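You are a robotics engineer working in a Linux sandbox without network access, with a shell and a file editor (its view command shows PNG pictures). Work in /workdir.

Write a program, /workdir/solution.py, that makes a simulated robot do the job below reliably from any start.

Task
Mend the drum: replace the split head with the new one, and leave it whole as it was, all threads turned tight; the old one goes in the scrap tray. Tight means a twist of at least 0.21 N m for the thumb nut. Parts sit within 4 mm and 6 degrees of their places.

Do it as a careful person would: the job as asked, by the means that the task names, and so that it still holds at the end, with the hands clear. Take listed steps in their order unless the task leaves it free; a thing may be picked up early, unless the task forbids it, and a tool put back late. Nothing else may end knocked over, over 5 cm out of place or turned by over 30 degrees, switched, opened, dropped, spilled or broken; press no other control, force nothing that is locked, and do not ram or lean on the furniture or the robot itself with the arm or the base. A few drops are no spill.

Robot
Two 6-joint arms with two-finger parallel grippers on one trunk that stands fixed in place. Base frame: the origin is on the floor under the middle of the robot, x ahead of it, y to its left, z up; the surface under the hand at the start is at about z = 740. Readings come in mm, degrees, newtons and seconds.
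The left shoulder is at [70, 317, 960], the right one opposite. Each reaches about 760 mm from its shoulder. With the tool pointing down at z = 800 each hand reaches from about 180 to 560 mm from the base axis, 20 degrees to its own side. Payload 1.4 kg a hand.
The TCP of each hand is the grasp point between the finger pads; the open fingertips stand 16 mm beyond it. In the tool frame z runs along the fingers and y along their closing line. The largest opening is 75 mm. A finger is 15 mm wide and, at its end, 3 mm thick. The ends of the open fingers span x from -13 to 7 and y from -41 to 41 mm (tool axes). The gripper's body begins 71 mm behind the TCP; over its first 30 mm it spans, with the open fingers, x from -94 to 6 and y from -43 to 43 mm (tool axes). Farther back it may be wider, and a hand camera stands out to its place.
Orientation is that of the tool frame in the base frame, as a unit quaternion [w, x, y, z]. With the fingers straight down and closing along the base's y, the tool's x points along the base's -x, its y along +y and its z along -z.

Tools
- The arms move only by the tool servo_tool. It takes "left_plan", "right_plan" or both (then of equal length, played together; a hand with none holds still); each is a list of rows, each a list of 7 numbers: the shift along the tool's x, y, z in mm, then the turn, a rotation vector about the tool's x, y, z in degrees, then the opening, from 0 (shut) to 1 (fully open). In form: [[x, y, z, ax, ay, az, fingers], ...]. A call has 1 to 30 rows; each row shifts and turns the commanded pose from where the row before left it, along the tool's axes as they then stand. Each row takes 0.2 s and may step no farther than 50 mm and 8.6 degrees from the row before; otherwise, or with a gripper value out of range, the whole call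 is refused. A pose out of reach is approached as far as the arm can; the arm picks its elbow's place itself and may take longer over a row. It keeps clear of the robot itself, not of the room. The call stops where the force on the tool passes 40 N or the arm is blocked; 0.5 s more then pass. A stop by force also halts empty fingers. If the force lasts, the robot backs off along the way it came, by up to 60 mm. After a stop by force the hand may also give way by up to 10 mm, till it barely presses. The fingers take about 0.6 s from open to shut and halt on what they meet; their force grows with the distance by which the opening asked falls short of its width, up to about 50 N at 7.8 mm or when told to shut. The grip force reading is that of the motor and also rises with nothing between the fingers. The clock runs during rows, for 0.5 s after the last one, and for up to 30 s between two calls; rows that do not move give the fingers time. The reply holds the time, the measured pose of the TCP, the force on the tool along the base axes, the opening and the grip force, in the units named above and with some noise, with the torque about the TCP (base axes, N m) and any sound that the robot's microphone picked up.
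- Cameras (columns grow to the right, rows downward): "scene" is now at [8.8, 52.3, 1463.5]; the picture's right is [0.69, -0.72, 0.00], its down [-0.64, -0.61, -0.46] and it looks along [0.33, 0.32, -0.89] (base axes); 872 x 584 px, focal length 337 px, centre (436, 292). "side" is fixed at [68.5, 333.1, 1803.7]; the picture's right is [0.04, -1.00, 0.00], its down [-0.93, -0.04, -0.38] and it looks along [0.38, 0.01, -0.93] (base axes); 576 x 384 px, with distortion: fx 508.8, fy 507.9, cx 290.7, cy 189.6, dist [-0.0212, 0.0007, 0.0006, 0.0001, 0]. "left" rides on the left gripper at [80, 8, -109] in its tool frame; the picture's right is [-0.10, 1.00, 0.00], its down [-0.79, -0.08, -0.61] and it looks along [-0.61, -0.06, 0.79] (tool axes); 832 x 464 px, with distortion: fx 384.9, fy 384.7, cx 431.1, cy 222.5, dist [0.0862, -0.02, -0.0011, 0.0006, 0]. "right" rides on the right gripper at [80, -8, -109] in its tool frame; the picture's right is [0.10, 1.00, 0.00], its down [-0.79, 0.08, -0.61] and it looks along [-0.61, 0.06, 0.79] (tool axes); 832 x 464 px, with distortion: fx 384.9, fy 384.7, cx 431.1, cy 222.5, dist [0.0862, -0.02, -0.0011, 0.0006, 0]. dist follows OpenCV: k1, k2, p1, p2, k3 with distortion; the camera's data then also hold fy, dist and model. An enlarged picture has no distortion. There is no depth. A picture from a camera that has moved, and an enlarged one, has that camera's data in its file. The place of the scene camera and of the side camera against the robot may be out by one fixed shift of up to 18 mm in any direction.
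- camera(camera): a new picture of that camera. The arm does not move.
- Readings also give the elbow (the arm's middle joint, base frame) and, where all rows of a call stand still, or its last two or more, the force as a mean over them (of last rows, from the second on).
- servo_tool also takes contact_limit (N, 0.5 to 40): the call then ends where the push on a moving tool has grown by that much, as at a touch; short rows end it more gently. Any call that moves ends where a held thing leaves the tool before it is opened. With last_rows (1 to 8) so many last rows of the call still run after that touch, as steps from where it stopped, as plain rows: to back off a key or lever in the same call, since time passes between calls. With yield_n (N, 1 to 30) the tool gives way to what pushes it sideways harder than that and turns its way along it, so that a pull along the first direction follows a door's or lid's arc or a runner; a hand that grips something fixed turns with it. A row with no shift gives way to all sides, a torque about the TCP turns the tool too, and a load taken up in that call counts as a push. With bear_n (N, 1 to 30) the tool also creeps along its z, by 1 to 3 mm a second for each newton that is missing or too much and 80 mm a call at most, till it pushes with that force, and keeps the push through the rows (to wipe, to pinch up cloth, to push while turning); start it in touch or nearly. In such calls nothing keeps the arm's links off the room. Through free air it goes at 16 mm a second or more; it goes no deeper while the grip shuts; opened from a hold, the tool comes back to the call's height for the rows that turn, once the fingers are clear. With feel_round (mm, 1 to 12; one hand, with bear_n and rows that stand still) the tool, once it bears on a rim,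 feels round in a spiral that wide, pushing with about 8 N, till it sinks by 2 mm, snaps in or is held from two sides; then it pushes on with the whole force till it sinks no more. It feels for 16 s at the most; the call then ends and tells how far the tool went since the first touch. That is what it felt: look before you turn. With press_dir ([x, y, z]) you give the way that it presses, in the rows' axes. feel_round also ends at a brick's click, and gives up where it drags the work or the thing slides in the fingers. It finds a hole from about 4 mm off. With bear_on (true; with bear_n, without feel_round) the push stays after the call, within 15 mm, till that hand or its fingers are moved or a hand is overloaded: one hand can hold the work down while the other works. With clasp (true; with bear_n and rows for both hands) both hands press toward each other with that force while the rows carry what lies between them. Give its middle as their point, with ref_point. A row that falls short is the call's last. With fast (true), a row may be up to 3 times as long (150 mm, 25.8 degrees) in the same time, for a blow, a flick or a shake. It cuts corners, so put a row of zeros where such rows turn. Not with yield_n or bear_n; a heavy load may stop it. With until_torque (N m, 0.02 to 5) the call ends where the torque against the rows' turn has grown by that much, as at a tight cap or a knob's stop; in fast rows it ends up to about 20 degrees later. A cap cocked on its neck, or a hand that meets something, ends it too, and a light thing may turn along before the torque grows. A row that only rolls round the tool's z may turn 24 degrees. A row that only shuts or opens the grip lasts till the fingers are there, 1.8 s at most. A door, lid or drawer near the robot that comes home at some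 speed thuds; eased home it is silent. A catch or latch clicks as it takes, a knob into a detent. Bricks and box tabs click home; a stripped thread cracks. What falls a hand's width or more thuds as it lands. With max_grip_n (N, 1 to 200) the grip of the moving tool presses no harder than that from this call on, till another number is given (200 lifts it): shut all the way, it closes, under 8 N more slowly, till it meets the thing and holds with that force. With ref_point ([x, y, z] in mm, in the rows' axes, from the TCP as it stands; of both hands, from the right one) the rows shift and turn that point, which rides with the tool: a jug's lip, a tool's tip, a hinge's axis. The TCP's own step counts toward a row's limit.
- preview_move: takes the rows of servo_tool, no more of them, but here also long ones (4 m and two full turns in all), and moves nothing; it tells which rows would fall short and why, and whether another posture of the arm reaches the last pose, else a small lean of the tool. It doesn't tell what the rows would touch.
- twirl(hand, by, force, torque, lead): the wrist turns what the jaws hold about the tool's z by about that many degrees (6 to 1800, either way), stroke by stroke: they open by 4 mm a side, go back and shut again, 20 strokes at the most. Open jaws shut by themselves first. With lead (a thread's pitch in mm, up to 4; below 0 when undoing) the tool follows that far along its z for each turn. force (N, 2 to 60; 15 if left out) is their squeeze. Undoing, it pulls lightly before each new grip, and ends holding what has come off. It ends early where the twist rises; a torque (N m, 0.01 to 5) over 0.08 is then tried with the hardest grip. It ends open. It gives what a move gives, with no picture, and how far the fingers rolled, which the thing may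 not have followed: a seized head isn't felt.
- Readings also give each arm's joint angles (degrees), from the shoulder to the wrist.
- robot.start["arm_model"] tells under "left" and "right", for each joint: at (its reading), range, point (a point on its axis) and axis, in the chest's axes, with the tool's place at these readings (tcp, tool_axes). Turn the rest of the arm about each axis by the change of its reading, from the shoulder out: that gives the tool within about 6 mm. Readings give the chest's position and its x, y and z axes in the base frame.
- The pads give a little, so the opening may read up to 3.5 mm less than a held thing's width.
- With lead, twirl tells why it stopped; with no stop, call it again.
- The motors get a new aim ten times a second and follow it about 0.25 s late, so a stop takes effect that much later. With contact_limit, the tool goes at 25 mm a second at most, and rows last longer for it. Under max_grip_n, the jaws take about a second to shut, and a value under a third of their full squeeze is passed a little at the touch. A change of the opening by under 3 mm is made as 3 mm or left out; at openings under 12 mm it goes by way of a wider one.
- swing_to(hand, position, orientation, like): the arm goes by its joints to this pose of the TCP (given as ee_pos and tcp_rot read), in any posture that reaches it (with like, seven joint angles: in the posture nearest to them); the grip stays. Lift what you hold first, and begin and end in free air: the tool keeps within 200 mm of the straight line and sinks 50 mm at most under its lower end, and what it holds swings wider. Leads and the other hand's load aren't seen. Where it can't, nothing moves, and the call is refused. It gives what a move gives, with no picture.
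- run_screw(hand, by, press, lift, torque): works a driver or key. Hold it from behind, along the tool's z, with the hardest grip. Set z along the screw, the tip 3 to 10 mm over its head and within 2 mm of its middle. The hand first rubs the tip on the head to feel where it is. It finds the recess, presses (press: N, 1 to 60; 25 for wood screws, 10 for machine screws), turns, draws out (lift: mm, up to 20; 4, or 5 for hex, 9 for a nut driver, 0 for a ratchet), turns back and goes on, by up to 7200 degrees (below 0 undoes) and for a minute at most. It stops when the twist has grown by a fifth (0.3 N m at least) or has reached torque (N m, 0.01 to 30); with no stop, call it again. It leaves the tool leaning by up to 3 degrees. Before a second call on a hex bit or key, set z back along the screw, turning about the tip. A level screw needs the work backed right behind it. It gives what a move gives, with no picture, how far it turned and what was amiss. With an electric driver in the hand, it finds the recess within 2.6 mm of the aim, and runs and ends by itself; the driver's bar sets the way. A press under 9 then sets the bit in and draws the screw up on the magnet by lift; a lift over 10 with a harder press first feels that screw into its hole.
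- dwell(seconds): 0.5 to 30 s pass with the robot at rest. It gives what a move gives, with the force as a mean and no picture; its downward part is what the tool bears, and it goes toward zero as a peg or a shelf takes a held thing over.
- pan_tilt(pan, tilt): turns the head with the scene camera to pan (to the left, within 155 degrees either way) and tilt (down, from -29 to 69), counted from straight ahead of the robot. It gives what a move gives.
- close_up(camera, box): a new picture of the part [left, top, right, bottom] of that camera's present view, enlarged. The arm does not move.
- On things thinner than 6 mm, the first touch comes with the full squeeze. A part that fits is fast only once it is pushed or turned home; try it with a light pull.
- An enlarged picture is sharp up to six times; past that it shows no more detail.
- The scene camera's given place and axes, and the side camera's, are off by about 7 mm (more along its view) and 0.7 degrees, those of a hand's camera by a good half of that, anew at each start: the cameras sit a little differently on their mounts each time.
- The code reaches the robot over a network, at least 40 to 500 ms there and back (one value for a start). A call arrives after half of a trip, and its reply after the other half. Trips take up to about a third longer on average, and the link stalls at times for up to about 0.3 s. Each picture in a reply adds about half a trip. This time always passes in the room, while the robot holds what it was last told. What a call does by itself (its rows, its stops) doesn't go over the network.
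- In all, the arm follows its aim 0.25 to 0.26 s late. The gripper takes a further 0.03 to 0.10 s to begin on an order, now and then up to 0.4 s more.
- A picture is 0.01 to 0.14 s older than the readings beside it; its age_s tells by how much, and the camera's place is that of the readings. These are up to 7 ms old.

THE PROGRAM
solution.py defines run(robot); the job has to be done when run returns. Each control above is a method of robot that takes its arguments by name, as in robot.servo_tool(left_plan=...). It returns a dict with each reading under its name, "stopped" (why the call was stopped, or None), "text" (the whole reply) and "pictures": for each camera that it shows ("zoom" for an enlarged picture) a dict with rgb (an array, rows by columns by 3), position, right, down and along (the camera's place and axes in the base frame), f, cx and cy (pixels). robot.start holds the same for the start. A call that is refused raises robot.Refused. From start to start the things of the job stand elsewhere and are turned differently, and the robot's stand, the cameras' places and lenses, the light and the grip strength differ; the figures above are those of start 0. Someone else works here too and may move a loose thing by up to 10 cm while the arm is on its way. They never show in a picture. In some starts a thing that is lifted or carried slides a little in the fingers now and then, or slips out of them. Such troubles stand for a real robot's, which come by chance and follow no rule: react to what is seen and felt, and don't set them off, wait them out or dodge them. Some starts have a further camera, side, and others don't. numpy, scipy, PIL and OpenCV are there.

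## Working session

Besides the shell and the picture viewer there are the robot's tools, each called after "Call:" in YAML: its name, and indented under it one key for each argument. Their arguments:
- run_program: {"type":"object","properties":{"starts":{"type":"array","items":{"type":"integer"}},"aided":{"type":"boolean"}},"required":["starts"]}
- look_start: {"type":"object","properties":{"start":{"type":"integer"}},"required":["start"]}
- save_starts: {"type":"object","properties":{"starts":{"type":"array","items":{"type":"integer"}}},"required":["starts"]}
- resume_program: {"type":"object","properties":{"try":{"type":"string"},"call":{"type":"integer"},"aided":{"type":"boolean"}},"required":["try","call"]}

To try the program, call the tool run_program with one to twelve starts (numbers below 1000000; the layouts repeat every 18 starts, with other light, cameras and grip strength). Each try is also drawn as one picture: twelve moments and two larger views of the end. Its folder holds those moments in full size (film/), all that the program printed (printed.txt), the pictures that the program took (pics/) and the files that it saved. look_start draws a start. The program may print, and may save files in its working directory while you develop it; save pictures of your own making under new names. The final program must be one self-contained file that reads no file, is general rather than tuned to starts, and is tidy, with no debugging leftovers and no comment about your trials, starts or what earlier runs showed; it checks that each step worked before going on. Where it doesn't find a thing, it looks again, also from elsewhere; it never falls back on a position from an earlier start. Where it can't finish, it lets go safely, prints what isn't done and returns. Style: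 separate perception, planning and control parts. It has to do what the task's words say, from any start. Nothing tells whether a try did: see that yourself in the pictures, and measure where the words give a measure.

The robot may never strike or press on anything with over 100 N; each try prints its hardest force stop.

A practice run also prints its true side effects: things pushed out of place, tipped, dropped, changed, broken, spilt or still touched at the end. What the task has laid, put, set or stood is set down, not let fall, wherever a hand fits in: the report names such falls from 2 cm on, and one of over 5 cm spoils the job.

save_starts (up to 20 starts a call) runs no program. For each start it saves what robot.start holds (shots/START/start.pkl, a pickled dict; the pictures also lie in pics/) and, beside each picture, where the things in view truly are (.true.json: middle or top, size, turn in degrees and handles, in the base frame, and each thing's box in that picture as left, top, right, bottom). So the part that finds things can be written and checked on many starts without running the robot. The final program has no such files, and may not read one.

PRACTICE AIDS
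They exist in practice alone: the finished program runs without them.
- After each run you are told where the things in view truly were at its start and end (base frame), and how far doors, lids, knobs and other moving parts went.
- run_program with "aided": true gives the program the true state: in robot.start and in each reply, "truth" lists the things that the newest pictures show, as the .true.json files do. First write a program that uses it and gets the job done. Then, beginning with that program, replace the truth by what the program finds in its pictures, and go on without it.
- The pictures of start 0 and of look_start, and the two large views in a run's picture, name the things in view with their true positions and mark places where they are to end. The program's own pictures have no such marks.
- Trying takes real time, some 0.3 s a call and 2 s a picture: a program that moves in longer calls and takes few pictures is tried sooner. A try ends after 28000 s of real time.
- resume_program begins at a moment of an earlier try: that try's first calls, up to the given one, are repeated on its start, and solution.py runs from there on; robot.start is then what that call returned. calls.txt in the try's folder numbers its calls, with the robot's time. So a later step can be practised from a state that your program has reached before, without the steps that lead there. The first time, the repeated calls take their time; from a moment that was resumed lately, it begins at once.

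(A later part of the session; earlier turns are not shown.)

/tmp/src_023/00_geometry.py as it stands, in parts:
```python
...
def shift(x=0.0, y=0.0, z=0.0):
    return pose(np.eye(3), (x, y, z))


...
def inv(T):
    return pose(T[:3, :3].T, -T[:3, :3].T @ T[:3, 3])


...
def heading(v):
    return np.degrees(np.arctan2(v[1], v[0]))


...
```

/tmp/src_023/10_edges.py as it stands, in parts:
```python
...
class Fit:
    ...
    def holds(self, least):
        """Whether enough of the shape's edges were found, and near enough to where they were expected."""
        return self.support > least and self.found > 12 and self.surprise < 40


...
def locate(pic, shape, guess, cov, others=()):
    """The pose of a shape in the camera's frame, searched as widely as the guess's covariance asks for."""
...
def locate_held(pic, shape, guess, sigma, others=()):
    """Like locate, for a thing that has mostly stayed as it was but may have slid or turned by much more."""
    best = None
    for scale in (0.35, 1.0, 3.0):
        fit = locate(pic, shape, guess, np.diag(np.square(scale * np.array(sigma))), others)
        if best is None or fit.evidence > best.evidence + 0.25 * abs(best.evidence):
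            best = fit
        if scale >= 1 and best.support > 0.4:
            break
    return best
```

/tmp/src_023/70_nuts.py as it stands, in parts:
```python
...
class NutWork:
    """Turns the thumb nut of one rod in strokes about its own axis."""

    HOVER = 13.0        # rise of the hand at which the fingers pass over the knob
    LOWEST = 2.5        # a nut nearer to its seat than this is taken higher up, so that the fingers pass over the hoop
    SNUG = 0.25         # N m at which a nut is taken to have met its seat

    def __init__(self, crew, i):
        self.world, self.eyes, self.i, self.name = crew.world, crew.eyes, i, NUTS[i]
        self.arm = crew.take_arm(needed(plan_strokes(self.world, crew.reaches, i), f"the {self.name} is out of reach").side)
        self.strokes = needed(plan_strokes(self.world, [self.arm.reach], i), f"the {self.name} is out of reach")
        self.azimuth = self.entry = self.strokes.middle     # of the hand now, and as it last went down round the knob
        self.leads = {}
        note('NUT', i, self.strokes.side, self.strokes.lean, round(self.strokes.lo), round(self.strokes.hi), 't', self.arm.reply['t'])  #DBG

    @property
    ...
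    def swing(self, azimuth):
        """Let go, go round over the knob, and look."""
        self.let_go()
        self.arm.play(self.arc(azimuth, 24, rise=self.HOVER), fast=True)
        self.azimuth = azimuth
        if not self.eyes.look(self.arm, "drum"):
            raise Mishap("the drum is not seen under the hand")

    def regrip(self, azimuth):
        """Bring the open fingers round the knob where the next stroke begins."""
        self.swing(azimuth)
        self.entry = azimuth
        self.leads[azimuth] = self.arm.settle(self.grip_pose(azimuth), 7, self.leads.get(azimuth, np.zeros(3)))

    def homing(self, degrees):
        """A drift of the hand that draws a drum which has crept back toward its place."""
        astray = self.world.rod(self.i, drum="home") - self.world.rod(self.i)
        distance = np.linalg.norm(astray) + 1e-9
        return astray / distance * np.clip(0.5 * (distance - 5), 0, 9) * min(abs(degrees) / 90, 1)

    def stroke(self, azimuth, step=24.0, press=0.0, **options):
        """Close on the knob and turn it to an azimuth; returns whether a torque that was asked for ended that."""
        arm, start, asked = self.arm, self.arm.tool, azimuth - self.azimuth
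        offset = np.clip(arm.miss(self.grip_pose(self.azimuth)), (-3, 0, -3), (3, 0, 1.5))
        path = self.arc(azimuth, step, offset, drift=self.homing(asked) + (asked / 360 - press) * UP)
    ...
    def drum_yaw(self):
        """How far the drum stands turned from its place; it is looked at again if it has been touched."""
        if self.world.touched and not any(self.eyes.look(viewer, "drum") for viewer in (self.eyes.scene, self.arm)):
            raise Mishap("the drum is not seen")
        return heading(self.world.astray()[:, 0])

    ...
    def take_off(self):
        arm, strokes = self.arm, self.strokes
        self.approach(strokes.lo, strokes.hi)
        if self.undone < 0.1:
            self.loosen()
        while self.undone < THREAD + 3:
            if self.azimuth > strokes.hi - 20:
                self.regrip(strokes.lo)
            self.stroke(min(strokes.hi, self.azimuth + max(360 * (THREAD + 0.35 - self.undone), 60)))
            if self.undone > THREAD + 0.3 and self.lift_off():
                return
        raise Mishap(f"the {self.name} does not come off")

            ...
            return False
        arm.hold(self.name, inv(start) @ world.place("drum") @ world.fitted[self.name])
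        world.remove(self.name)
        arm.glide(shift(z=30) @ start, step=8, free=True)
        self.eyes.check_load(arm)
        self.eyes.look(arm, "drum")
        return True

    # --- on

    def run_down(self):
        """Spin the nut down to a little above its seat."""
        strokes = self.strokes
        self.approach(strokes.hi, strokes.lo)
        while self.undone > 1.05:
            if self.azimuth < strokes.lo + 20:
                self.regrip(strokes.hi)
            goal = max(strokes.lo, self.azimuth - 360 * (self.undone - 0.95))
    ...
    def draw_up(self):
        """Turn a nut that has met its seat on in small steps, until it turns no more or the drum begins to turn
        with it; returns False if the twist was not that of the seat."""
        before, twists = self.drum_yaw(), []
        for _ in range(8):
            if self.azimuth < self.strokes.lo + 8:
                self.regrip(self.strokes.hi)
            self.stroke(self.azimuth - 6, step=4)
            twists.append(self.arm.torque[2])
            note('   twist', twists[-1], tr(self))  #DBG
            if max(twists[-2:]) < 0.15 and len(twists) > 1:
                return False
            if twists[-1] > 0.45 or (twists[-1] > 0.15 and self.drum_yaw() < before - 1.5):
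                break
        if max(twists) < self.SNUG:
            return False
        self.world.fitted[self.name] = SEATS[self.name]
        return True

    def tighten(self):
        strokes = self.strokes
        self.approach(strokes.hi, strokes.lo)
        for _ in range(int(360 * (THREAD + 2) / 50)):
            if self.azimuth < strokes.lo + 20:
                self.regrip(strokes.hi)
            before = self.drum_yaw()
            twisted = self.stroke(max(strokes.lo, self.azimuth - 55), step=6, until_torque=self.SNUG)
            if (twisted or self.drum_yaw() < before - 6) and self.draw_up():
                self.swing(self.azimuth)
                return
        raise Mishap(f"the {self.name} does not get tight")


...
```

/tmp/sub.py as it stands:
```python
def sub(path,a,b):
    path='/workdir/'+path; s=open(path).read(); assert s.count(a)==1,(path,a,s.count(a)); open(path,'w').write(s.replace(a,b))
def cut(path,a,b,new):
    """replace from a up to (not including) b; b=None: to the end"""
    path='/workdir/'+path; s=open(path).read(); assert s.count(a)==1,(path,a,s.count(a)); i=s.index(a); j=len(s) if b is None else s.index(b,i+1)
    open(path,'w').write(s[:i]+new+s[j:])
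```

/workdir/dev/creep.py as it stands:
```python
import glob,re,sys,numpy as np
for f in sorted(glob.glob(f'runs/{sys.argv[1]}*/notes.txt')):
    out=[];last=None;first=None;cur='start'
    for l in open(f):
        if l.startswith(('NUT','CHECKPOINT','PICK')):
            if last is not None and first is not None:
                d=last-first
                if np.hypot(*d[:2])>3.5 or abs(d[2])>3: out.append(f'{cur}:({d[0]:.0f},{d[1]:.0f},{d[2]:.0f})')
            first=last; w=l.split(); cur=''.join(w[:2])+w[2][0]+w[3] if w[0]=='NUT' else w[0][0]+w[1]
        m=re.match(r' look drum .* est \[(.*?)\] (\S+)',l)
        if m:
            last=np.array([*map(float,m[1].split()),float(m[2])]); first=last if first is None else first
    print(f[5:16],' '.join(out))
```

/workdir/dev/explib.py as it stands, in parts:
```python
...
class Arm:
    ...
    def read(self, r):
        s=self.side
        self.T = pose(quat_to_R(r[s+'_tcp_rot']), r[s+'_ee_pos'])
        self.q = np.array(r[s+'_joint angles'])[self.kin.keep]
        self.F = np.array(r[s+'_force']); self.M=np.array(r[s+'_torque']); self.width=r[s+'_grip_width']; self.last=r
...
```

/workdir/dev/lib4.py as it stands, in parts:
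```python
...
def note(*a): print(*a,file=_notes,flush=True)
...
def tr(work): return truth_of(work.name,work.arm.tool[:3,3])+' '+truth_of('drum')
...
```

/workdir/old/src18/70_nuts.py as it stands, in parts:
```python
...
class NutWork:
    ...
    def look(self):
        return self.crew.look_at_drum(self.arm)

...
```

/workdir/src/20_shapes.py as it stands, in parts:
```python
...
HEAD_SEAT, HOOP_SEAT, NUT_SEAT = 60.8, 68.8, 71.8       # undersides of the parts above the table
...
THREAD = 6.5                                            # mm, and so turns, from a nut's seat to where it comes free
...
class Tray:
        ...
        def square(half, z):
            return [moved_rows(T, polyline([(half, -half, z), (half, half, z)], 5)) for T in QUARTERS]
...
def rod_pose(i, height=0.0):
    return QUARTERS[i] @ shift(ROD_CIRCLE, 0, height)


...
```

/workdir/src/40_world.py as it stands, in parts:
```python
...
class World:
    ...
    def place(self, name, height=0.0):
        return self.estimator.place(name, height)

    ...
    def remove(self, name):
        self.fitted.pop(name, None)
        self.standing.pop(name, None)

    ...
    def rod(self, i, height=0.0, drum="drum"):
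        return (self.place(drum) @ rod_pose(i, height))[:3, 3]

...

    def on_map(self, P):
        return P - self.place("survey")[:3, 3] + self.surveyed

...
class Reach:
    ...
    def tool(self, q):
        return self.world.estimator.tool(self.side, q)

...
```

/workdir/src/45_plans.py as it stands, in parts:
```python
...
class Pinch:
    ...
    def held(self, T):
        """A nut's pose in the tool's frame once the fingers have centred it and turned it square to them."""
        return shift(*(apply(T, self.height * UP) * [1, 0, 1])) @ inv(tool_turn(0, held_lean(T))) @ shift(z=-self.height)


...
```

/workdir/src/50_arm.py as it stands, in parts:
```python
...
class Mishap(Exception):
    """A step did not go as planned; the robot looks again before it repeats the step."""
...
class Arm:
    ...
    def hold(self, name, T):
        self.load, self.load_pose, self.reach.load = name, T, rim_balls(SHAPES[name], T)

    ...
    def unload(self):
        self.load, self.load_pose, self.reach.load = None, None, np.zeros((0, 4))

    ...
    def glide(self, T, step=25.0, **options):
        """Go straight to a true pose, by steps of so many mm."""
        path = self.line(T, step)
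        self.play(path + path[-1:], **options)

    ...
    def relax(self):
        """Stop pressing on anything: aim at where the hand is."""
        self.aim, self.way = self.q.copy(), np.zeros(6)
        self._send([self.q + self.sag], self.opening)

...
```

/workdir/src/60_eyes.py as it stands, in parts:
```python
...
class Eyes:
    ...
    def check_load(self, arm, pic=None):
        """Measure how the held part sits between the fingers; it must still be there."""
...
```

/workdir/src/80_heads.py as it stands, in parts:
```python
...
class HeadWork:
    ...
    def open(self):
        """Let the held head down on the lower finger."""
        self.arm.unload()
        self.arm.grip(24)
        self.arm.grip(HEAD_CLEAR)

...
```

```bash
cd /workdir && cat src/65_crew.py src/75_hoop.py dev/lib4.py; cat /tmp/sub.py
```

```text
# ======================================================================================
# Control: both arms together
# ======================================================================================

class Crew:
    """Both arms and the cameras. One arm works at a time while the other is parked at its side."""

    def __init__(self, robot):
        self.robot, self.world = robot, World()
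        self.arms = {side: Arm(robot, side, self.world) for side in ("left", "right")}
        self.scene = SceneCamera(robot)
        self.eyes = Eyes(self.world, self.scene, list(self.arms.values()))
        self.arm, self.calibrated = None, set()

    @property
    def load(self):
        return self.arm and self.arm.load

    @property
    def reaches(self):
        """Of both arms, as they are with empty hands."""
        return [arm.reach.holding() for arm in self.arms.values()]

    @property
    def eye(self):
        """Where the scene camera is when it faces the drum."""
        return apply(turn(z=heading(self.world.place("drum")[:3, 3]) - self.scene.first[0]), self.scene.lens.pose[:3, 3])

    def park(self, arm):
        goal = PARKED * [1 if arm.name == "left" else -1, 1, 1, 1, 1, 1]
        if np.abs(arm.aim - goal).max() > 3:
            if "drum" not in self.world.estimator.slots:
                arm.travel(np.r_[arm.aim[0], goal[1:]], rest=0)
            arm.travel(goal, rest=0)
        points = np.array([arm.kin.base, *arm.kin.frames(arm.q)[0], arm.tool[:3, 3]])
        balls = np.vstack([np.linspace(a, b, 4) for a, b in zip(points[1:3], points[2:4])] + [points[[0, 4, 5]]])
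        for other in self.arms.values():
            if other is not arm:
                other.reach.other_arm = np.column_stack([balls, np.full(len(balls), 65)])

    def take_arm(self, side):
        """Make one arm the working one."""
        self.park(self.arms["right" if side == "left" else "left"])
        self.arm = self.arms[side]
        if side not in self.calibrated:
            self.calibrate(self.arm)
        return self.arm

    def overview(self, pan, tilt):
        """A picture of the table from above; pan counts from the way in which the head first looked."""
        self.scene.turn_to(self.scene.first[0] + pan, tilt)
        pic = self.scene.picture()
        box = glare_box(pic)
        return self.scene.picture(box) if box else pic

    def overviews(self):
        """Pictures of the table from one place after another, with the arms out of the way."""
        for arm in self.arms.values():
            self.park(arm)
        yield self.overview(0, 60)
        if "side" in self.robot.start["pictures"]:
            yield head_picture(self.robot.camera(camera="side")["pictures"]["side"])
        for pan, tilt in ((25, 52), (-25, 52), (55, 45), (-55, 45)):
            yield self.overview(pan, tilt)

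    def survey(self):
        """Find the drum, the new head, the tray, the leaflet and the table's top."""
        world = self.world
        for pic in self.overviews():
            drum = find_drum(pic, pic.pose)
            if drum is None:
                continue
            colours = Colours(pic, pic.pose, drum)
            head, tray = find_new_head(pic, pic.pose, colours, drum), find_tray(pic, pic.pose, colours)
            if head is not None and tray is not None:
                break
        else:
            raise Mishap("the drum, the new head and the tray are not all seen")
        round_things = [(drum, 118, 105), (head, 100, 47)]
        table, leaflet = map_table(pic, pic.pose, colours, round_things)
        bounds = table_outline(table)
        for pan in (35, -35):
            pic = self.overview(pan, 58)
            table |= bounds & map_table(pic, pic.pose, Colours(pic, pic.pose, drum), round_things)[0]
        world.table, world.leaflet, world.surveyed = distance_from(~table), distance_from(leaflet), drum[:3, 3]
        world.estimator.put("drum", drum, (20, 20, 2))
        world.estimator.put("tray", tray, (20, 20, 2))
        world.stand("new head", levelled(head, TABLE + NEW_HEAD_LEVEL), (20, 20, 2))
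        for mark in ("survey", "home"):
            world.estimator.mark(mark, "drum")
        for name in ("new head", "tray", "drum"):
            self.eyes.look(self.scene, name)

    def calibrate(self, arm):
        """Learn where the camera sits against the fingers, and the arm's errors from views round the drum."""
        views, fingers_seen = 0, False
        for turned, lean, distance in ((0, 10, 320), (50, 20, 260), (90, 0, 260), (0, 40, 250), (-50, 20, 260), (-90, 0, 260)):
            q = plan_view(arm.reach, arm.mount, self.world.place("drum", 80)[:3, 3], turned, distance, lean)
            if q is None:
                continue
            arm.travel(q, Arm.FULL_WIDTH)
            if not fingers_seen:
                fit = locate(arm.picture(masked=False), Fingers(arm.width), inv(arm.given_mounts[0]),
                             np.diag(np.square([4, 4, 4, 0.3, 0.3, 0.3])))
                note('fingers', fit.support, untwist(inv(arm.given_mounts[0]) @ inv(fit.T)))  #DBG
                fingers_seen = fit.holds(0.5)
                arm.mount = inv(fit.T) if fingers_seen else arm.mount
            views += fingers_seen and self.eyes.look(arm, "drum")
        if views < 3:
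            raise Mishap(f"the {arm.name} hand's camera does not find the drum")
        self.calibrated.add(arm.name)
        note('errors', self.world.estimator.x[self.world.estimator.slots[arm.name]][:18], 'drum', self.world.place("drum")[:2, 3])  #DBG

    def viewers(self, point, distance=320.0, lean=10.0):
        """Yields the scene camera and then, if the hands are empty, their cameras looking at a point from several sides."""
        if not self.load:
            self.park(self.arm)
        yield self.scene
        for side in sorted(self.calibrated, key=lambda side: side != self.arm.name) if not self.load else ():
            for turned in (0, 60, -60):
                q = plan_view(self.arms[side].reach, self.arms[side].mount, point, turned, distance, lean)
                if q is not None:
                    self.take_arm(side).travel(q, Arm.FULL_WIDTH)
                    yield self.arm

    def find(self, name):
        """Look for a level thing near its last place and then widely, from one place after another."""
        return any(self.eyes.look(viewer, name, self.eyes.view_of(viewer, name, margin))
                   for viewer in self.viewers(self.world.place(name, 40)[:3, 3])
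                   for margin in ((25, 130) if viewer is self.scene else (25,)))

    def fitted_pose(self, name):
        """The pose in the drum's frame of a part on the drum, seen with the hands clear; None if it is not there."""
        for viewer in itertools.islice(self.viewers(self.world.place("drum", 80)[:3, 3], 300, 30), 2):
            T = self.eyes.fitted_pose(viewer, name)
            if T is not None:
                return T
        return None

    def find_lost(self, name):
        """Find a part that is not where it was: back on the drum, or lying somewhere round its last place."""
        world, last = self.world, middle_of(SHAPES[name], self.world.lost[name])
        if flat_distance(last, (world.place("drum") @ SEATS[name])[:3, 3]) < 45 and near_seat(name, self.fitted_pose(name)):
            world.fitted[name] = shift(z=THREAD * (name in NUTS)) @ SEATS[name]
        else:
            near = np.r_[last[:2], TABLE + world.ground(last) + 15]
            if not any(self.eyes.search(viewer, name, near, radius) for viewer in self.viewers(near)
                       for radius in ((130, 400) if viewer is self.scene else (160,))):
                raise Unfinished(f"the {name} is not found any more")
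        del world.lost[name]
        if world.toppled(name) and name not in NUTS:
            near = middle_of(SHAPES[name], world.pose(name))
            any(viewer is not self.scene and self.eyes.search(viewer, name, near, 40) for viewer in self.viewers(near))

    def recover(self):
        """Back away from whatever went wrong and look at everything again."""
        arm, world = self.arm, self.world
        world.touch()
        arm.relax()
        if arm.load and not arm.gripping:
            world.lose(arm.load, arm.tool @ arm.load_pose)
            arm.unload()
        arm.back_off()
        self.find("drum")
        if self.load:
            return
        for name in ("tray", *world.standing):
            if name in AS_FOUND:
                self.eyes.look(self.scene, name)
            elif not isinstance(SHAPES[name], Block) and not world.toppled(name):
                self.find(name)
        for name in set(NUTS) & set(world.fitted):
            if world.fitted[name][2, 3] > NUT_SEAT + THREAD - 1 and not near_seat(name, self.fitted_pose(name)):
                world.lose(name, world.pose(name))
        for name in list(world.lost):
            self.find_lost(name)

    def put_aside(self):
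        """Set whatever the working hand holds down on a free part of the table."""
        arm, shape = self.arm, SHAPES[self.load]
        rim = apply(arm.tool @ arm.load_pose, shape.rim)
        low = np.r_[rim[:, :2].mean(0), rim[:, 2].min()]

        def grips(place):
            return [upright(*place, yaw) @ shift(*-low) @ arm.tool for yaw in range(0, 360, 20)]
        for _, T in itertools.islice(spots(arm.reach, free_places(self.world, shape.radius, 50, low), grips, 50), 1):
            arm.travel(arm.joints(shift(z=25) @ T))
            arm.lower(T)
            arm.relax()
            self.world.lay(arm.load, arm.tool @ arm.load_pose)
            arm.unload()


# ======================================================================================
# The job: the hoop
# ======================================================================================

class HoopWork:
    """Carries the hoop by a pinch on its wall."""

    def __init__(self, crew, side):
        self.crew, self.world, self.eyes = crew, crew.world, crew.eyes
        self.arm = crew.take_arm(side)

    def take(self, grip):
        """Pinch the hoop however it lies, and lift it clear of the rods."""
        arm, world = self.arm, self.world
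        name = "drum" if "hoop" in world.fitted else "hoop"
        arm.travel(arm.joints(world.pose("hoop") @ shift(z=35) @ grip), HOOP_CLEAR)
        self.eyes.confirm(arm, name)
        hoop = world.pose("hoop")
        arm.settle(hoop @ grip, 6, free=True)
        arm.hold("hoop", shift(y=arm.miss(hoop @ grip)[1]) @ inv(arm.tool) @ hoop)
        world.remove("hoop")
        rise = 38
        if flat_distance(hoop[:3, 3], world.place("drum")[:3, 3]) < 2 * ROD_CIRCLE:
            rise = max(rise, TABLE + ROD_TOP + 35 - apply(hoop, HOOP.rim)[:, 2].min())
            world.touch()
        arm.hoist(rise, 4, opening=0, free=True)
        self.eyes.check_load(arm)

    def let_go(self):
        self.arm.relax()
        self.arm.unload()
        self.arm.glide(shift(z=40) @ self.arm.tool, step=10, opening=HOOP_CLEAR)

    def set_down(self, spot):
        arm = self.arm
        arm.travel(arm.joints(shift(z=25) @ spot @ inv(arm.load_pose)))
        self.eyes.check_load(arm)
        if not arm.lower(spot @ inv(arm.load_pose)):
            raise Mishap("the hoop did not meet the table")
        self.world.stand("hoop", levelled(arm.tool @ arm.load_pose, TABLE))
        self.let_go()
        self.eyes.confirm(arm, "hoop")

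    def offset(self, quarter):
        """The held hoop's pose in the drum's frame."""
        return inv(self.world.place("drum") @ quarter) @ self.arm.tool @ self.arm.load_pose

    def measure(self, quarter):
        """Where each hole of the held hoop is against the foot of its rod."""
        arm = self.arm
        if arm.width < 1 or not self.eyes.sight(arm):
            self.eyes.check_load(arm)
            self.eyes.look(arm, "drum")
        return np.array([(self.offset(quarter) @ rod_pose(i) - rod_pose(i))[:3, 3] for i in range(4)])

    def put_on(self, quarter):
        """Thread the four ears over the rods."""
        arm, world, lead = self.arm, self.world, np.eye(4)

        def goal(height):
            return world.place("drum", height) @ quarter @ lead @ inv(arm.load_pose)

        self.eyes.look(self.eyes.scene, "drum")
        arm.travel(arm.joints(goal(ROD_TOP + 25)))
        self.eyes.check_load(arm)
        self.measure(quarter)
        for attempt in range(12):
            arm.glide(goal(ROD_TOP + 8), step=3)
            miss = self.offset(quarter)
            holes = self.measure(quarter)
            note('HOVER', attempt, holes.ravel(), 'miss', miss[:2, 3], round(heading(miss[:, 0]), 1))  #DBG
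            if np.linalg.norm(holes[:, :2], axis=1).max() < 1.6 + 0.15 * attempt:
                arm.glide(goal(ROD_TOP - 3), step=2)
                arm.wind(goal(ROD_TOP - 3), ROD_TOP - HOOP_SEAT + 1, 1.5 + 0.1 * attempt, 2)
                world.touch()
                holes = self.measure(quarter)
                note('DOWN', attempt, holes.ravel(), arm.force)  #DBG
                if holes[:, 2].max() < ROD_TOP - 8 and holes[:, 2].mean() < HOOP_SEAT + 5:
                    world.fitted["hoop"] = SEATS["hoop"]
                    self.let_go()
                    return
            lead = lead @ upright(-0.7 * miss[0, 3], -0.7 * miss[1, 3], 0, -0.7 * heading(miss[:, 0]))
            arm.glide(goal(ROD_TOP + 25), step=6)
        raise Mishap("the hoop does not go over the rods")


# ---- development only
import pickle as _pickle, time as _time, traceback as _tb, copyreg as _copyreg
np.set_printoptions(precision=2, suppress=True, linewidth=220)
LOG=[]; _notes=open('notes.txt','w'); SPENT={}
def note(*a): print(*a,file=_notes,flush=True)
def trace(): note('MISHAP #',Logged.count,' < '.join(f'{f.name}' for f in _tb.extract_tb(__import__('sys').exc_info()[2])[:0:-1]),'|',__import__('sys').exc_info()[1])
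class Logged:
    count=0; truth=None; time=0
    def __init__(self, robot):
        self._r=robot; self.start=robot.start; self.Refused=robot.Refused; self.t0=_time.time(); Logged.truth=robot.start.get('truth')
        LOG.append(('start',{}, self._strip(robot.start)))
    def _strip(self,r):
        o={k:v for k,v in r.items() if k!='pictures'}
        o['pictures']={c:{a:b for a,b in p.items() if a!='rgb'} for c,p in r.get('pictures',{}).items()}
        return o
    def __getattr__(self,name):
        f=getattr(self._r,name)
        def g(**kw):
            t=_time.time(); r=f(**kw); Logged.count+=1; s=SPENT.setdefault(name,[0,0]); s[0]+=1; s[1]+=_time.time()-t
            LOG.append((name,kw,self._strip(r))); Logged.time=r.get('t',Logged.time)
            Logged.truth=r.get('truth',Logged.truth)
            extra=[l for l in r['text'].split('\n') if not l.startswith(('left_','right_','t:','chest','head pan','left joints','right joints'))]
            if name not in ('camera','close_up') and (extra or r.get('stopped')): note('   #',Logged.count,name,str(extra or r.get('stopped'))[:150])
            return r
        return g
def draw(pic,shape,T,others=(),img=None,col=None):
    if img is None: img=np.ascontiguousarray(pic.rgb[...,::-1]).copy()
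    rows,px,n,s=visible_edges(pic,shape,T,others)
    cols=[(0,0,255),(0,255,0),(255,0,0),(255,0,255),(255,255,0),(0,160,255)]
    for r,p in zip(rows,px):
        cv2.circle(img,tuple(np.rint(p*16).astype(int)),12,col or cols[int(r[9])%6],-1,cv2.LINE_AA,4)
    return img
def overlay(tag,pic,shape,T,others=()): cv2.imwrite(f'o{Logged.count:04d}{tag}.jpg',draw(pic,shape,T,others),[1,70])
TRUE={'drum':'small drum shell','hoop':'drum hoop','tray':'scrap tray','old head':'split head',**dict.fromkeys(NUTS,'thumb nut')}
def truth_of(name,near=None):
    t=Logged.truth
    if t is None: return ''
    ts=[x for x in (t['things'] if isinstance(t,dict) else t) if x['name']==TRUE.get(name,name) and 'centre' in x]
    if not ts: return ''
    x=min(ts,key=lambda n:flat_distance(n['centre'],near)) if near is not None else ts[0]
    return 'true %s %d %d'%([int(v) for v in x['centre']],x['yaw'],x['tilt'])
def tr(work): return truth_of(work.name,work.arm.tool[:3,3])+' '+truth_of('drum')
def seen(eyes,viewer,name,pic,shape,fit,others,mm,level,noise):
    W=eyes.world; P=W.place(name); guess=inv(W.estimator.camera(viewer))@W.place(name,level); d=untwist(inv(guess)@fit.T)
    core=name=='drum' and mm in (0,2,3)
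    note('  core' if core else ' look '+name,viewer.name[0],mm,'#',Logged.count,'sup %.2f n %d sur %.0f'%(fit.support,fit.count,fit.surprise),'d',d[[0,1,2,5]].round(1),*(() if core else ('est',P[:2,3].round(1),'%.1f'%heading(P[:,0]),truth_of(name,P[:3,3]))))
    if not core and (mm>1 or fit.support<0.36 or viewer.name=='scene' or name!='drum' or Logged.count%4==0): overlay('' if mm<1 else '_%d'%mm,pic,shape,fit.T,others)
def held(eyes,arm,pic,centred,fit,pivot):
    T=arm.mount@fit.T@shift(*-pivot)@arm.load_pose; c=apply(arm.tool@T,[0,0,SHAPES[arm.load].height/2])
    note(' held',arm.load,'#',Logged.count,'sup %.2f n %d'%(fit.support,fit.count),'moved',untwist(shift(*-pivot)@T@inv(arm.load_pose)@shift(*pivot)).round(1),'tilt %.1f'%tilt_of(arm.tool@T),'w',arm.width,'est',c.round(1),truth_of(arm.load,c))
    overlay('h',pic,centred,fit.T)
def fallen(name,pic,fit,T,camera,others):
    c=middle_of(SHAPES[name],T)
    note(' fallen',name,'#',Logged.count,'sup %.2f n %d sur %.0f'%(fit.support,fit.count,fit.surprise),'est',c.round(1),'tilt %.0f toward %.0f'%(tilt_of(T),heading(T[:,2])),truth_of(name,c))
    overlay('x',pic,SHAPES[name],inv(camera)@T,others)
def sighted(eyes,arm,pic,guess,fit,others):
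    W=eyes.world; T=inv(W.place('drum'))@W.estimator.camera(eyes.scene)@fit.T; c=(W.place('drum')@T)[:3,3]-W.place('drum')[:3,3]
    note(' sight',arm.load,'#',Logged.count,'sup %.2f n %d'%(fit.support,fit.count),'moved',untwist(inv(guess)@fit.T).round(1),'rel',c.round(1),'yaw %.1f tilt %.1f'%(heading(T[:,0]),tilt_of(T)),truth_of(arm.load),truth_of('drum'))
    overlay('s',pic,SHAPES[arm.load],fit.T,others)
def checkpoint(job,name=None):
    name=name or str(9-len(job.steps))
    class P(_pickle.Pickler):
        def persistent_id(self,o):
            if isinstance(o,Logged): return 'robot'
            if isinstance(o,type) and globals().get(o.__name__) is o and o.__module__==Crew.__module__: return 'C:'+o.__name__
        def reducer_override(self,o):
            if isinstance(o,Picture): return (_copyreg._reconstructor,(type(o),object,None),{k:v for k,v in o.__dict__.items() if k not in ('rgb','tone','blocked')})
            if type(o).__module__==Crew.__module__ and not isinstance(o,type): return (_copyreg._reconstructor,(type(o),object,None),{k:({a:b for a,b in v.items() if a!='pictures'} if k=='reply' else v) for k,v in o.__dict__.items()})
            return NotImplemented
    with open(f'ck_{name}.pkl','wb') as f: P(f).dump((Logged.count,job.crew,job.tight,len(job.steps)))
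    note('CHECKPOINT',name,Logged.count,job.steps[0][0],'t',Logged.time,'real %.0f'%(_time.time()-job.crew.robot.t0))
def restore(robot,path):
    class U(_pickle.Unpickler):
        def persistent_load(self,i): return robot if i=='robot' else globals()[i[2:]]
    Logged.count,crew,tight,left=U(open(path,'rb')).load()
    global Crew
    C=Crew; Crew=lambda r: crew
    try: job=Job(robot)
    finally: Crew=C
    job.tight=tight; job.steps=job.steps[len(job.steps)-left:]
    return job
def run(robot):
    robot=Logged(robot)
    try: main(robot)
    except BaseException:
        note(_tb.format_exc()); raise
    finally: _pickle.dump(LOG,open('log.pkl','wb')); note('END t',Logged.time,'real %.0f cpu %.0f'%(_time.time()-robot.t0,_time.process_time()),{k:(a,round(b)) for k,(a,b) in SPENT.items()})
def main(robot): Job(robot).do()
def sub(path,a,b):
    path='/workdir/'+path; s=open(path).read(); assert s.count(a)==1,(path,a,s.count(a)); open(path,'w').write(s.replace(a,b))
def cut(path,a,b,new):
    """replace from a up to (not including) b; b=None: to the end"""
    path='/workdir/'+path; s=open(path).read(); assert s.count(a)==1,(path,a,s.count(a)); i=s.index(a); j=len(s) if b is None else s.index(b,i+1)
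    open(path,'w').write(s[:i]+new+s[j:])
```

```bash
cd /workdir && grep -n "NUT\|stroke\|CHECKPOINT\|astray\| look drum" runs/023_start47/notes.txt | awk '/look drum/{l=$0; sub(/.*est/,"est",l); last=l; next} /stroke/{s=$0; sub(/end miss.*Mz/,"Mz",s); print substr(s,1,95), "|", substr(last,1,60); next} {print}' | sed -n 1,75p | cut -c1-170; python3 dev/creep.py 023 | cut -c1-220
```

```text
1:CHECKPOINT 0 0 find the parts t 0 real 0
17:CHECKPOINT 1 20 take the thumb nuts off t 33.4 real 53
49:NUT 0 left 36 -103 37 t 88.9
59:   stroke 24.3 -> 0.07  homing [-0.  0.] Mz -0.16 F [ 7.5 -3.8  1.7] | est [410.5   5.3] 0.0 true [417, 7, 783] -135 0
62:   stroke 115.4 -> 0.39  homing [-0.  0.] Mz -0.05 F [-4.   3.6 -0.9] | est [411.8   3.5] -0.1 true [417, 7, 783] -135 0
68:   stroke 139.8 -> 0.78  homing [-0.  0.] Mz -0.04 F [-5.9  4.5 -1. ] | est [408.7   4. ] 0.0 true [417, 7, 783] -135 0
72:   stroke 139.9 -> 1.17  homing [-0.22  0.16] Mz -0.01 F [-2.2  1.3  0.5] | est [412.2   2.7] -0.2 true [417, 7, 783] -135 0
76:   stroke 139.6 -> 1.55  homing [-0.42  0.32] Mz -0.11 F [-9.3 10.2 -0.3] | est [413.    2.1] -0.7 true [418, 8, 783] -136 0
81:   stroke 139.7 -> 1.94  homing [-0.79  0.58] Mz -0.08 F [-9.   8.7  0.6] | est [413.3   2.7] -1.4 true [418, 8, 783] -136 0
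85:   stroke 140.0 -> 2.33  homing [-1.58  1.26] Mz -0.07 F [-0.1  0.5 -0.7] | est [414.1   2.7] -1.6 true [419, 10, 783] -138 0
89:   stroke 139.6 -> 2.72  homing [-1.63  1.38] Mz -0.06 F [-8.9  8.6 -1.3] | est [415.7   4.2] -3.4 true [419, 10, 783] -138 0
93:   stroke 139.6 -> 3.11  homing [-2.25  2.09] Mz -0.09 F [-7.   6.3 -2.4] | est [415.7   3.9] -3.4 true [420, 12, 783] -139 0
98:   stroke 139.9 -> 3.49  homing [-2.81  2.68] Mz -0.08 F [-8.8  8.7  0. ] | est [417.   5.] -5.0 true [421, 14, 783] -141 0
102:   stroke 139.5 -> 3.88  homing [-3.01  2.77] Mz -0.12 F [-6.7  9.7 -0.4] | est [418.3   5.9] -6.2 true [421, 14, 783] -141 0
106:   stroke 139.4 -> 4.27  homing [-3.81  4.01] Mz -0.09 F [ 3.6 -3.2  0.6] | est [418.9   6.5] -6.6 true [424, 19, 783] -145 0
120:NUT 0 left 36 -99 31 t 232.6
130:   stroke 129.9 -> 4.63  homing [-2.62  2.34] Mz -0.04 F [-2.   2.5 -2.1] | est [420.2  23. ] -15.3 true [428, 27, 783] -151 0
134:   stroke 130.3 -> 4.99  homing [-3.04  2.6 ] Mz -0.04 F [-5.3  5.6 -2.1] | est [421.5  22.3] -15.7 true [428, 27, 783] -151 0
139:   stroke 130.3 -> 5.35  homing [-3.56  3.19] Mz -0.08 F [-9.7  8.9 -0.9] | est [422.5  22. ] -15.8 true [428, 27, 783] -151 0
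143:   stroke 130.0 -> 5.71  homing [-3.71  3.25] Mz -0.07 F [-0.3  1.6 -0.1] | est [423.6  21.1] -16.0 true [428, 27, 783] -151 0
147:   stroke 130.1 -> 6.08  homing [-3.74  3.39] Mz -0.05 F [-7.4  8.7 -1.1] | est [424.   21.1] -16.1 true [428, 27, 783] -151 0
153:   stroke 129.8 -> 6.44  homing [-3.87  3.45] Mz -0.03 F [-9.6 10.  -1. ] | est [424.   20.9] -16.1 true [428, 27, 783] -151 0
157:   stroke 129.7 -> 6.80  homing [-3.96  3.59] Mz -0.02 F [-7.6  9.2 -1.9] | est [424.3  20.7] -16.1 true [428, 27, 783] -151 0
161:   stroke 59.3 -> 6.96  homing [-2.6   2.11] Mz -0.09 F [ 6.4 -3.   2.8] | est [424.5  20.7] -16.2 true [428, 27, 783] -151 0
166:   stroke 29.7 -> 6.58  homing [-0.77  0.56] Mz -0.13 F [-7.4  5.9 -0.7] | est [424.6  21.6] -16.2 true [428, 27, 783] -151 0
177:NUT 1 left 0 -130 80 t 370.3
188:   stroke 24.5 -> 0.07  homing [-2.27 -1.05] Mz -0.08 F [-4.6  3.6 -3.9] | est [420.   25.4] -15.7 true [428, 27, 783] -151 0
191:   stroke 186.6 -> 0.59  homing [-8.26 -3.58] Mz -0.02 F [ 7.4 -0.2  1.7] | est [419.7  25.5] -15.7 true [428, 27, 783] -150 0
195:   stroke 210.8 -> 1.17  homing [-7.51 -4.96] Mz -0.08 F [ 6.  -0.6  0.2] | est [420.4  24.5] -15.4 true [430, 32, 783] -147 0
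199:   stroke 211.3 -> 1.76  homing [-7.35 -5.19] Mz -0.09 F [ 4.8 -1.   1.8] | est [421.   29.5] -12.5 true [430, 32, 783] -147 0
203:   stroke 210.8 -> 2.34  homing [-6.77 -5.93] Mz -0.06 F [ 6.3 -0.5  1.7] | est [421.4  30.5] -12.0 true [431, 35, 783] -144 0
207:   stroke 210.7 -> 2.93  homing [-5.97 -6.74] Mz -0.08 F [4.3 0.  1. ] | est [422.4  33.3] -9.9 true [432, 39, 783] -142 0
211:   stroke 211.0 -> 3.52  homing [-5.5  -7.12] Mz -0.05 F [ 5.8 -0.1  3.4] | est [423.7  36.3] -7.1 true [433, 41, 783] -140 0
215:   stroke 210.5 -> 4.10  homing [-5.24 -7.32] Mz -0.06 F [5.4 1.5 2.6] | est [424.9  38.2] -5.4 true [432, 41, 783] -140 0
219:   stroke 210.7 -> 4.69  homing [-4.63 -7.72] Mz -0.02 F [ 5.5 -0.3  1.7] | est [424.4  38.9] -4.9 true [433, 44, 783] -138 0
223:   stroke 210.5 -> 5.27  homing [-4.46 -7.82] Mz -0.09 F [ 5.4 -0.4 -0.6] | est [425.1  41.5] -3.3 true [434, 45, 783] -137 0
227:   stroke 211.0 -> 5.86  homing [-4.52 -7.78] Mz -0.11 F [8.7 0.1 1. ] | est [425.7  42.6] -2.7 true [434, 45, 783] -137 0
231:   stroke 210.2 -> 6.44  homing [-4.44 -7.83] Mz -0.04 F [4.8 0.  2.5] | est [426.   42.5] -2.7 true [434, 45, 783] -137 0
235:   stroke 147.2 -> 6.85  homing [-4.46 -7.82] Mz -0.06 F [ 4.5 -1.1  2.2] | est [425.9  42.9] -2.6 true [434, 45, 783] -137 0
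239:   stroke 29.8 -> 6.58  homing [-1.41 -2.65] Mz -0.04 F [ 6.7 -3.9  1.2] | est [426.4  43.5] -2.5 true [434, 45, 783] -137 0
251:NUT 2 left 0 -149 61 t 551.1
262:   stroke 24.8 -> 0.07  homing [-0.85 -2.35] Mz -0.15 F [-3.2  5.6 -1.8] | est [423.8  43. ] -2.5 true [434, 45, 783] -137 0
265:   stroke 185.4 -> 0.58  homing [-3.29 -8.38] Mz -0.1 F [ 4.  -1.8  0.8] | est [423.7  42.7] -2.4 true [433, 45, 783] -137 0
269:   stroke 210.5 -> 1.17  homing [-2.97 -8.5 ] Mz -0.07 F [ 3.8 -1.2  1.7] | est [424.5  42.7] -1.4 true [431, 44, 783] -135 0
273:   stroke 210.2 -> 1.75  homing [-2.92 -8.51] Mz -0.09 F [1.  1.6 2.8] | est [421.6  41.7] -0.2 true [431, 44, 783] -135 0
277:   stroke 209.9 -> 2.34  homing [-2.94 -8.51] Mz -0.09 F [ 6.  -2.8  0.6] | est [421.2  41.8] -0.0 true [430, 44, 783] -134 0
281:   stroke 210.4 -> 2.92  homing [-2.78 -8.56] Mz -0.03 F [3.2 0.2 1.6] | est [420.8  41.2] 0.5 true [429, 43, 783] -133 0
285:   stroke 210.2 -> 3.50  homing [-2.73 -8.58] Mz -0.07 F [ 3.9 -1.3  0.8] | est [419.3  40.8] 1.6 true [429, 43, 783] -133 0
289:   stroke 210.6 -> 4.09  homing [-2.56 -8.63] Mz -0.07 F [ 2.9 -0.7  1.5] | est [419.   40.5] 1.6 true [427, 43, 783] -132 0
293:   stroke 210.2 -> 4.67  homing [-2.42 -8.67] Mz -0.07 F [ 3.9 -0.7  0.9] | est [417.3  40.1] 3.2 true [425, 43, 783] -131 0
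297:   stroke 208.9 -> 5.25  homing [-1.95 -8.79] Mz -0.04 F [ 1.4 -0.9  0.2] | est [416.2  39.7] 4.0 true [423, 42, 783] -129 0
301:   stroke 210.5 -> 5.84  homing [-0.68 -6.25] Mz -0.06 F [ 4.6 -2.9  1. ] | est [413.4  39.4] 6.1 true [419, 41, 783] -126 0
305:   stroke 210.5 -> 6.42  homing [-0.29 -5.38] Mz -0.04 F [ 4.  -2.3  1.7] | est [409.4  38.3] 9.1 true [417, 41, 783] -125 0
309:   stroke 153.9 -> 6.85  homing [-0.33 -5.34] Mz -0.05 F [ 4.  -2.9 -0.4] | est [408.   38.4] 10.2 true [417, 41, 783] -125 0
313:   stroke 30.0 -> 6.58  homing [ 0.06 -1.9 ] Mz -0.06 F [ 2.  -1.4 -1.3] | est [408.2  38.1] 10.1 true [417, 41, 783] -125 0
353:NUT 3 right 0 -71 139 t 771.8
363:   stroke 23.6 -> 0.07  homing [-1.08 -2.25] Mz -0.14 F [-4.9 -2.2 -0.9] | est [407.9  38.6] 10.5 true [417, 41, 783] -125 0
366:   stroke 186.4 -> 0.58  homing [-4.13 -7.99] Mz 0.01 F [5.6 3.2 2.5] | est [407.9  38.3] 10.6 true [418, 40, 783] -125 0
370:   stroke 210.2 -> 1.17  homing [-3.64 -8.23] Mz -0.05 F [5.3 5.  1.3] | est [410.   38.4] 9.9 true [421, 35, 783] -129 0
374:   stroke 209.9 -> 1.75  homing [-3.11 -8.45] Mz -0.04 F [4.9 3.9 1.5] | est [409.7  34.5] 7.2 true [423, 30, 783] -133 0
380:   stroke 209.9 -> 2.33  homing [-5.11 -7.41] Mz -0.11 F [6.7 6.2 0.3] | est [408.4  29.1] 5.5 true [426, 25, 783] -137 0
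385:   stroke 210.8 -> 2.92  homing [-2.93 -6.55] Mz -0.1 F [1.8 1.7 0.1] | est [413.5  26.1] 5.9 true [427, 23, 783] -136 0
390:   stroke 209.8 -> 3.50  homing [-2.03 -4.84] Mz -0.06 F [6.  3.5 1. ] | est [411.7  22.7] 2.9 true [429, 20, 783] -138 0
395:   stroke 209.5 -> 4.08  homing [-4.78 -4.61] Mz -0.04 F [2.  3.4 1.2] | est [412.   19.4] 1.6 true [430, 17, 783] -140 0
401:   stroke 210.3 -> 4.67  homing [-2.5  -2.59] Mz -0.03 F [ 5.3  4.3 -0.3] | est [417.2  17.7] 2.8 true [430, 14, 783] -138 0
405:   stroke 210.1 -> 5.25  homing [-2.17 -2.23] Mz -0.01 F [5.4 3.9 0.2] | est [416.   13.9] 0.8 true [430, 14, 783] -138 0
409:   stroke 210.2 -> 5.83  homing [-1.65 -1.57] Mz -0.11 F [ 3.5  2.8 -0.3] | est [418.8  13.2] -1.3 true [432, 12, 783] -139 0
413:   stroke 210.3 -> 6.42  homing [-0.92 -0.85] Mz -0.05 F [3.7 3.2 0.4] | est [421.6  11.6] -3.4 true [433, 10, 783] -141 0
417:   stroke 155.1 -> 6.85  homing [-1.02 -0.88] Mz -0.07 F [6.6 6.6 0. ] | est [422.9   9.9] -5.0 true [433, 10, 783] -141 0
421:   stroke 29.9 -> 6.58  homing [-0.28 -0.22] Mz -0.01 F [ 3.5  3.3 -0.2] | est [424.    9.8] -5.4 true [433, 10, 783] -141 0
432:CHECKPOINT 2 472 take the hoop off t 954.2 real 1763
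447:CHECKPOINT 3 488 put the split head in the scrap tray t 998.9 real 1831
468:CHECKPOINT 4 515 lay the new head on the shell t 1058.2 real 1923
503:CHECKPOINT 5 551 put the hoop back t 1127.1 real 2028
552:CHECKPOINT 6 587 put the thumb nuts back t 1205.8 real 2174
023_start36 C1:(13,-11,-1) NUT2l0:(0,-4,0)
023_start38 C1:(6,-5,-0) NUT1l0:(-4,1,-1)
023_start39 C1:(-6,-2,0) NUT3l36:(4,-0,-0) NUT2r0:(1,-5,5) C3:(-2,5,1) NUT0l0:(2,4,2) NUT1l0:(-6,-6,-6) NUT3l36:(3,2,-0) NUT2r0:(3,-3,4)
023_start41 C1:(8,7,0) NUT1l0:(4,3,1)
023_start42 C1:(-3,-10,-0) NUT0r16:(4,0,1) NUT3r0:(-4,-0,-1) NUT1l0:(2,4,1)
023_start43 C1:(-0,-10,-0) NUT3l36:(4,2,1) NUT0l0:(2,3,1) Pthird:(-1,4,-1) NUT1l0:(1,1,-26) NUT1l0:(-2,-1,26)
023_start44 C1:(12,-7,-0) NUT0l36:(-5,6,8) NUT1l0:(0,5,-2) NUT2l0:(-4,-5,4) NUT3r0:(3,-6,-4)
023_start46 C1:(9,8,-0) NUT2r0:(3,-3,-1) NUT0l0:(1,5,2)
023_start47 C1:(-9,4,0) NUT0l36:(12,6,-10) NUT0l36:(0,13,-5) NUT1l0:(4,20,13) NUT2l0:(-17,-4,13) NUT3r0:(16,-30,-16) NUT0l36:(4,6,1) NUT1l0:(2,9,3) NUT2l0:(-2,-4,2) NUT3r0:(11,-13,-12) NUT0r36:(2,-3,-1)
023_start49 NUT2r0:(4,-5,-4) C3:(-2,3,1) NUT0l0:(2,4,3) NUT2r0:(-2,8,-8)
023_start50 C1:(10,-6,0) NUT0l36:(4,7,3) NUT3r0:(4,-9,-6)
023_start53 C1:(10,1,0) NUT1l0:(2,3,1)
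```

```bash
cd /workdir && cat > /tmp/e1.py <<'EOF'
exec(open('/tmp/sub.py').read())
sub('src/10_edges.py','''    """Like locate, for a thing that has mostly stayed as it was but may have slid or turned by much more."""
    best = None
    for scale in (0.35, 1.0, 3.0):
        fit = locate(pic, shape, guess, np.diag(np.square(scale * np.array(sigma))), others)
''','''    """Like locate, for a thing that has mostly stayed as it was but may have slid or turned by much more,
    except in the ways with a sigma under 1, in which it is held."""
    best, sigma = None, np.array(sigma)
    for scale in (0.35, 1.0, 3.0):
        fit = locate(pic, shape, guess, np.diag(np.square(sigma * np.where(sigma < 1, min(scale, 1), scale))), others)
''')

# nuts
sub('src/70_nuts.py','''    SNUG = 0.25         # N m at which a nut is taken to have met its seat
''','''    SNUG = 0.25         # N m at which a nut is taken to have met its seat
    RELEASE = 6.1       # turns from its seat at which a nut leaves the thread
''')
sub('src/70_nuts.py','''        self.leads = {}
''','''        self.leads, self.least_astray = {}, np.inf
''')
sub('src/70_nuts.py','''        """A drift of the hand that draws a drum which has crept back toward its place."""
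        astray = self.world.rod(self.i, drum="home") - self.world.rod(self.i)
        distance = np.linalg.norm(astray) + 1e-9
        return astray / distance * np.clip(0.5 * (distance - 5), 0, 9) * min(abs(degrees) / 90, 1)

    def stroke(self, azimuth, step=24.0, press=0.0, **options):
        """Close on the knob and turn it to an azimuth; returns whether a torque that was asked for ended that."""
        arm, start, asked = self.arm, self.arm.tool, azimuth - self.azimuth
''','''        """A drift of the hand that draws a drum which has crept back toward its place, as long as that helps."""
        share = self.world.share_astray()
        self.least_astray = min(self.least_astray, share)
        if share > max(self.least_astray + 0.06, 0.4):
            return np.zeros(3)
        astray = self.world.rod(self.i, drum="home") - self.world.rod(self.i)
        distance = np.linalg.norm(astray) + 1e-9
        return astray / distance * np.clip(0.5 * (distance - 5), 0, 9) * min(abs(degrees) / 90, 1)

    def stroke(self, azimuth, step=None, press=0.0, **options):
        """Close on the knob and turn it to an azimuth; returns whether a torque that was asked for ended that."""
        arm, start, asked = self.arm, self.arm.tool, azimuth - self.azimuth
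        step = step or 24 - 0.4 * abs(self.strokes.lean)
''')
sub('src/40_world.py','''    def on_map(self, P):''','''    def share_astray(self):
        """How much of its leeway the drum has used up."""
        T = self.astray()
        return np.hypot(np.hypot(*T[:2, 3]) / 50, heading(T[:, 0]) / 30)

    def on_map(self, P):''')
cut('src/70_nuts.py','''        while self.undone < THREAD + 3:''','''    # --- on
''','''        while self.undone < self.RELEASE - 0.2:
            if self.azimuth > strokes.hi - 20:
                self.regrip(strokes.lo)
            self.stroke(min(strokes.hi, self.azimuth + 360 * (self.RELEASE - 0.15 - self.undone)))
        half = min(strokes.span, 150) / 2
        for _ in range(8):
            self.regrip(strokes.middle - half)
            self.stroke(strokes.middle + half, step=10, press=-2.5, until_torque=self.SNUG)
            if self.lift_off():
                return
        raise Mishap(f"the {self.name} does not come off")

    def lift_off(self):
        """Draw the gripped nut off its rod; returns False if it still holds."""
        arm, world, start, counted = self.arm, self.world, self.arm.tool, self.world.fitted[self.name]
        arm.relax()
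        arm.glide(shift(z=13) @ start, step=3)
        note('   lift', arm.tool[:3, 3] - start[:3, 3], arm.force, tr(self))  #DBG
        if arm.tool[2, 3] - start[2, 3] > 6:
            arm.hold(self.name, inv(start) @ world.place("drum") @ rod_pose(self.i, NUT_SEAT + THREAD))
            world.remove(self.name)
            arm.glide(shift(z=30) @ start, step=8, free=True)
            self.eyes.check_load(arm)
            if self.eyes.look(arm, "drum"):
                return True
            arm.unload()
            world.fitted[self.name] = counted
        arm.glide(start, step=3)
        return False

''')
sub('src/70_nuts.py','''        if max(twists) < self.SNUG:
            return False
''','''        self.arm.relax()
        if max(twists) < self.SNUG:
            return False
''')
cut('src/70_nuts.py','''        for _ in range(int(360 * (THREAD + 2) / 50)):''','''        raise Mishap(f"the {self.name} does not get tight")''','''        seated = self.undone < 0.01
        for _ in range(int(360 * (THREAD + 2) / 50)):
            if seated and self.draw_up():
                self.swing(self.azimuth)
                return
            if self.azimuth < strokes.lo + 20:
                self.regrip(strokes.hi)
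            before = self.drum_yaw()
            seated = self.stroke(max(strokes.lo, self.azimuth - 55), step=6, until_torque=self.SNUG)
            seated = seated or self.arm.torque[2] > 0.2 or self.drum_yaw() < before - 6
''')
EOF
python3 /tmp/e1.py && grep -n "def take_off" -A 8 src/70_nuts.py && cat dev/mockall.sh && sed -n 1,200p dev/tight.py | head -40
```

```text
117:    def take_off(self):
118-        arm, strokes = self.arm, self.strokes
119-        self.approach(strokes.lo, strokes.hi)
120-        if self.undone < 0.1:
121-            self.loosen()
122-        while self.undone < self.RELEASE - 0.2:
123-            if self.azimuth > strokes.hi - 20:
124-                self.regrip(strokes.lo)
125-            self.stroke(min(strokes.hi, self.azimuth + 360 * (self.RELEASE - 0.15 - self.undone)))
cd /workdir; export OMP_NUM_THREADS=1 OPENBLAS_NUM_THREADS=1; (python3 dev/mock.py 0 2 4 6 8 10 13 15 17 > /tmp/a.txt &  python3 dev/mock.py 1 3 5 7 9 12 14 16 > /tmp/b.txt; wait); cat /tmp/a.txt /tmp/b.txt | cut -c1-1000
import glob,re,sys,numpy as np
for f in sorted(glob.glob(f'runs/{sys.argv[1]}*/notes.txt')):
    t=open(f).read()
    if 'CHECKPOINT 7' not in t: continue
    for blk in t.split('CHECKPOINT 7')[1].split('\nNUT ')[1:]:
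        head=blk.split('\n')[0].split()
        S=re.findall(r'stroke (\S+) -> (\S+) (True)?.*Mz (\S+)',blk)
        free=[float(m) for a,u,tw,m in S if abs(float(a))>30 and not tw]
        T=re.findall(r'twist (\S+)(?: true \[.*?\] (\S+) \S+ true \[.*?\] (\S+))?',blk)
        small=[a for a,u,tw,m in S if abs(float(a))<9 and not tw]
        s=' '.join(f'{m}' + (f'({(int(n)-int(d)-int(T[0][1])+int(T[0][2])+180)%360-180},{int(d)-int(T[0][2])})' if n else '') for m,n,d in T)
        print(f[5:16],head[0],head[1][0],'%2s'%head[2],'free %.2f'%np.median(free) if free else 'free  -  ',S[-1][1] if S else '',s)
```

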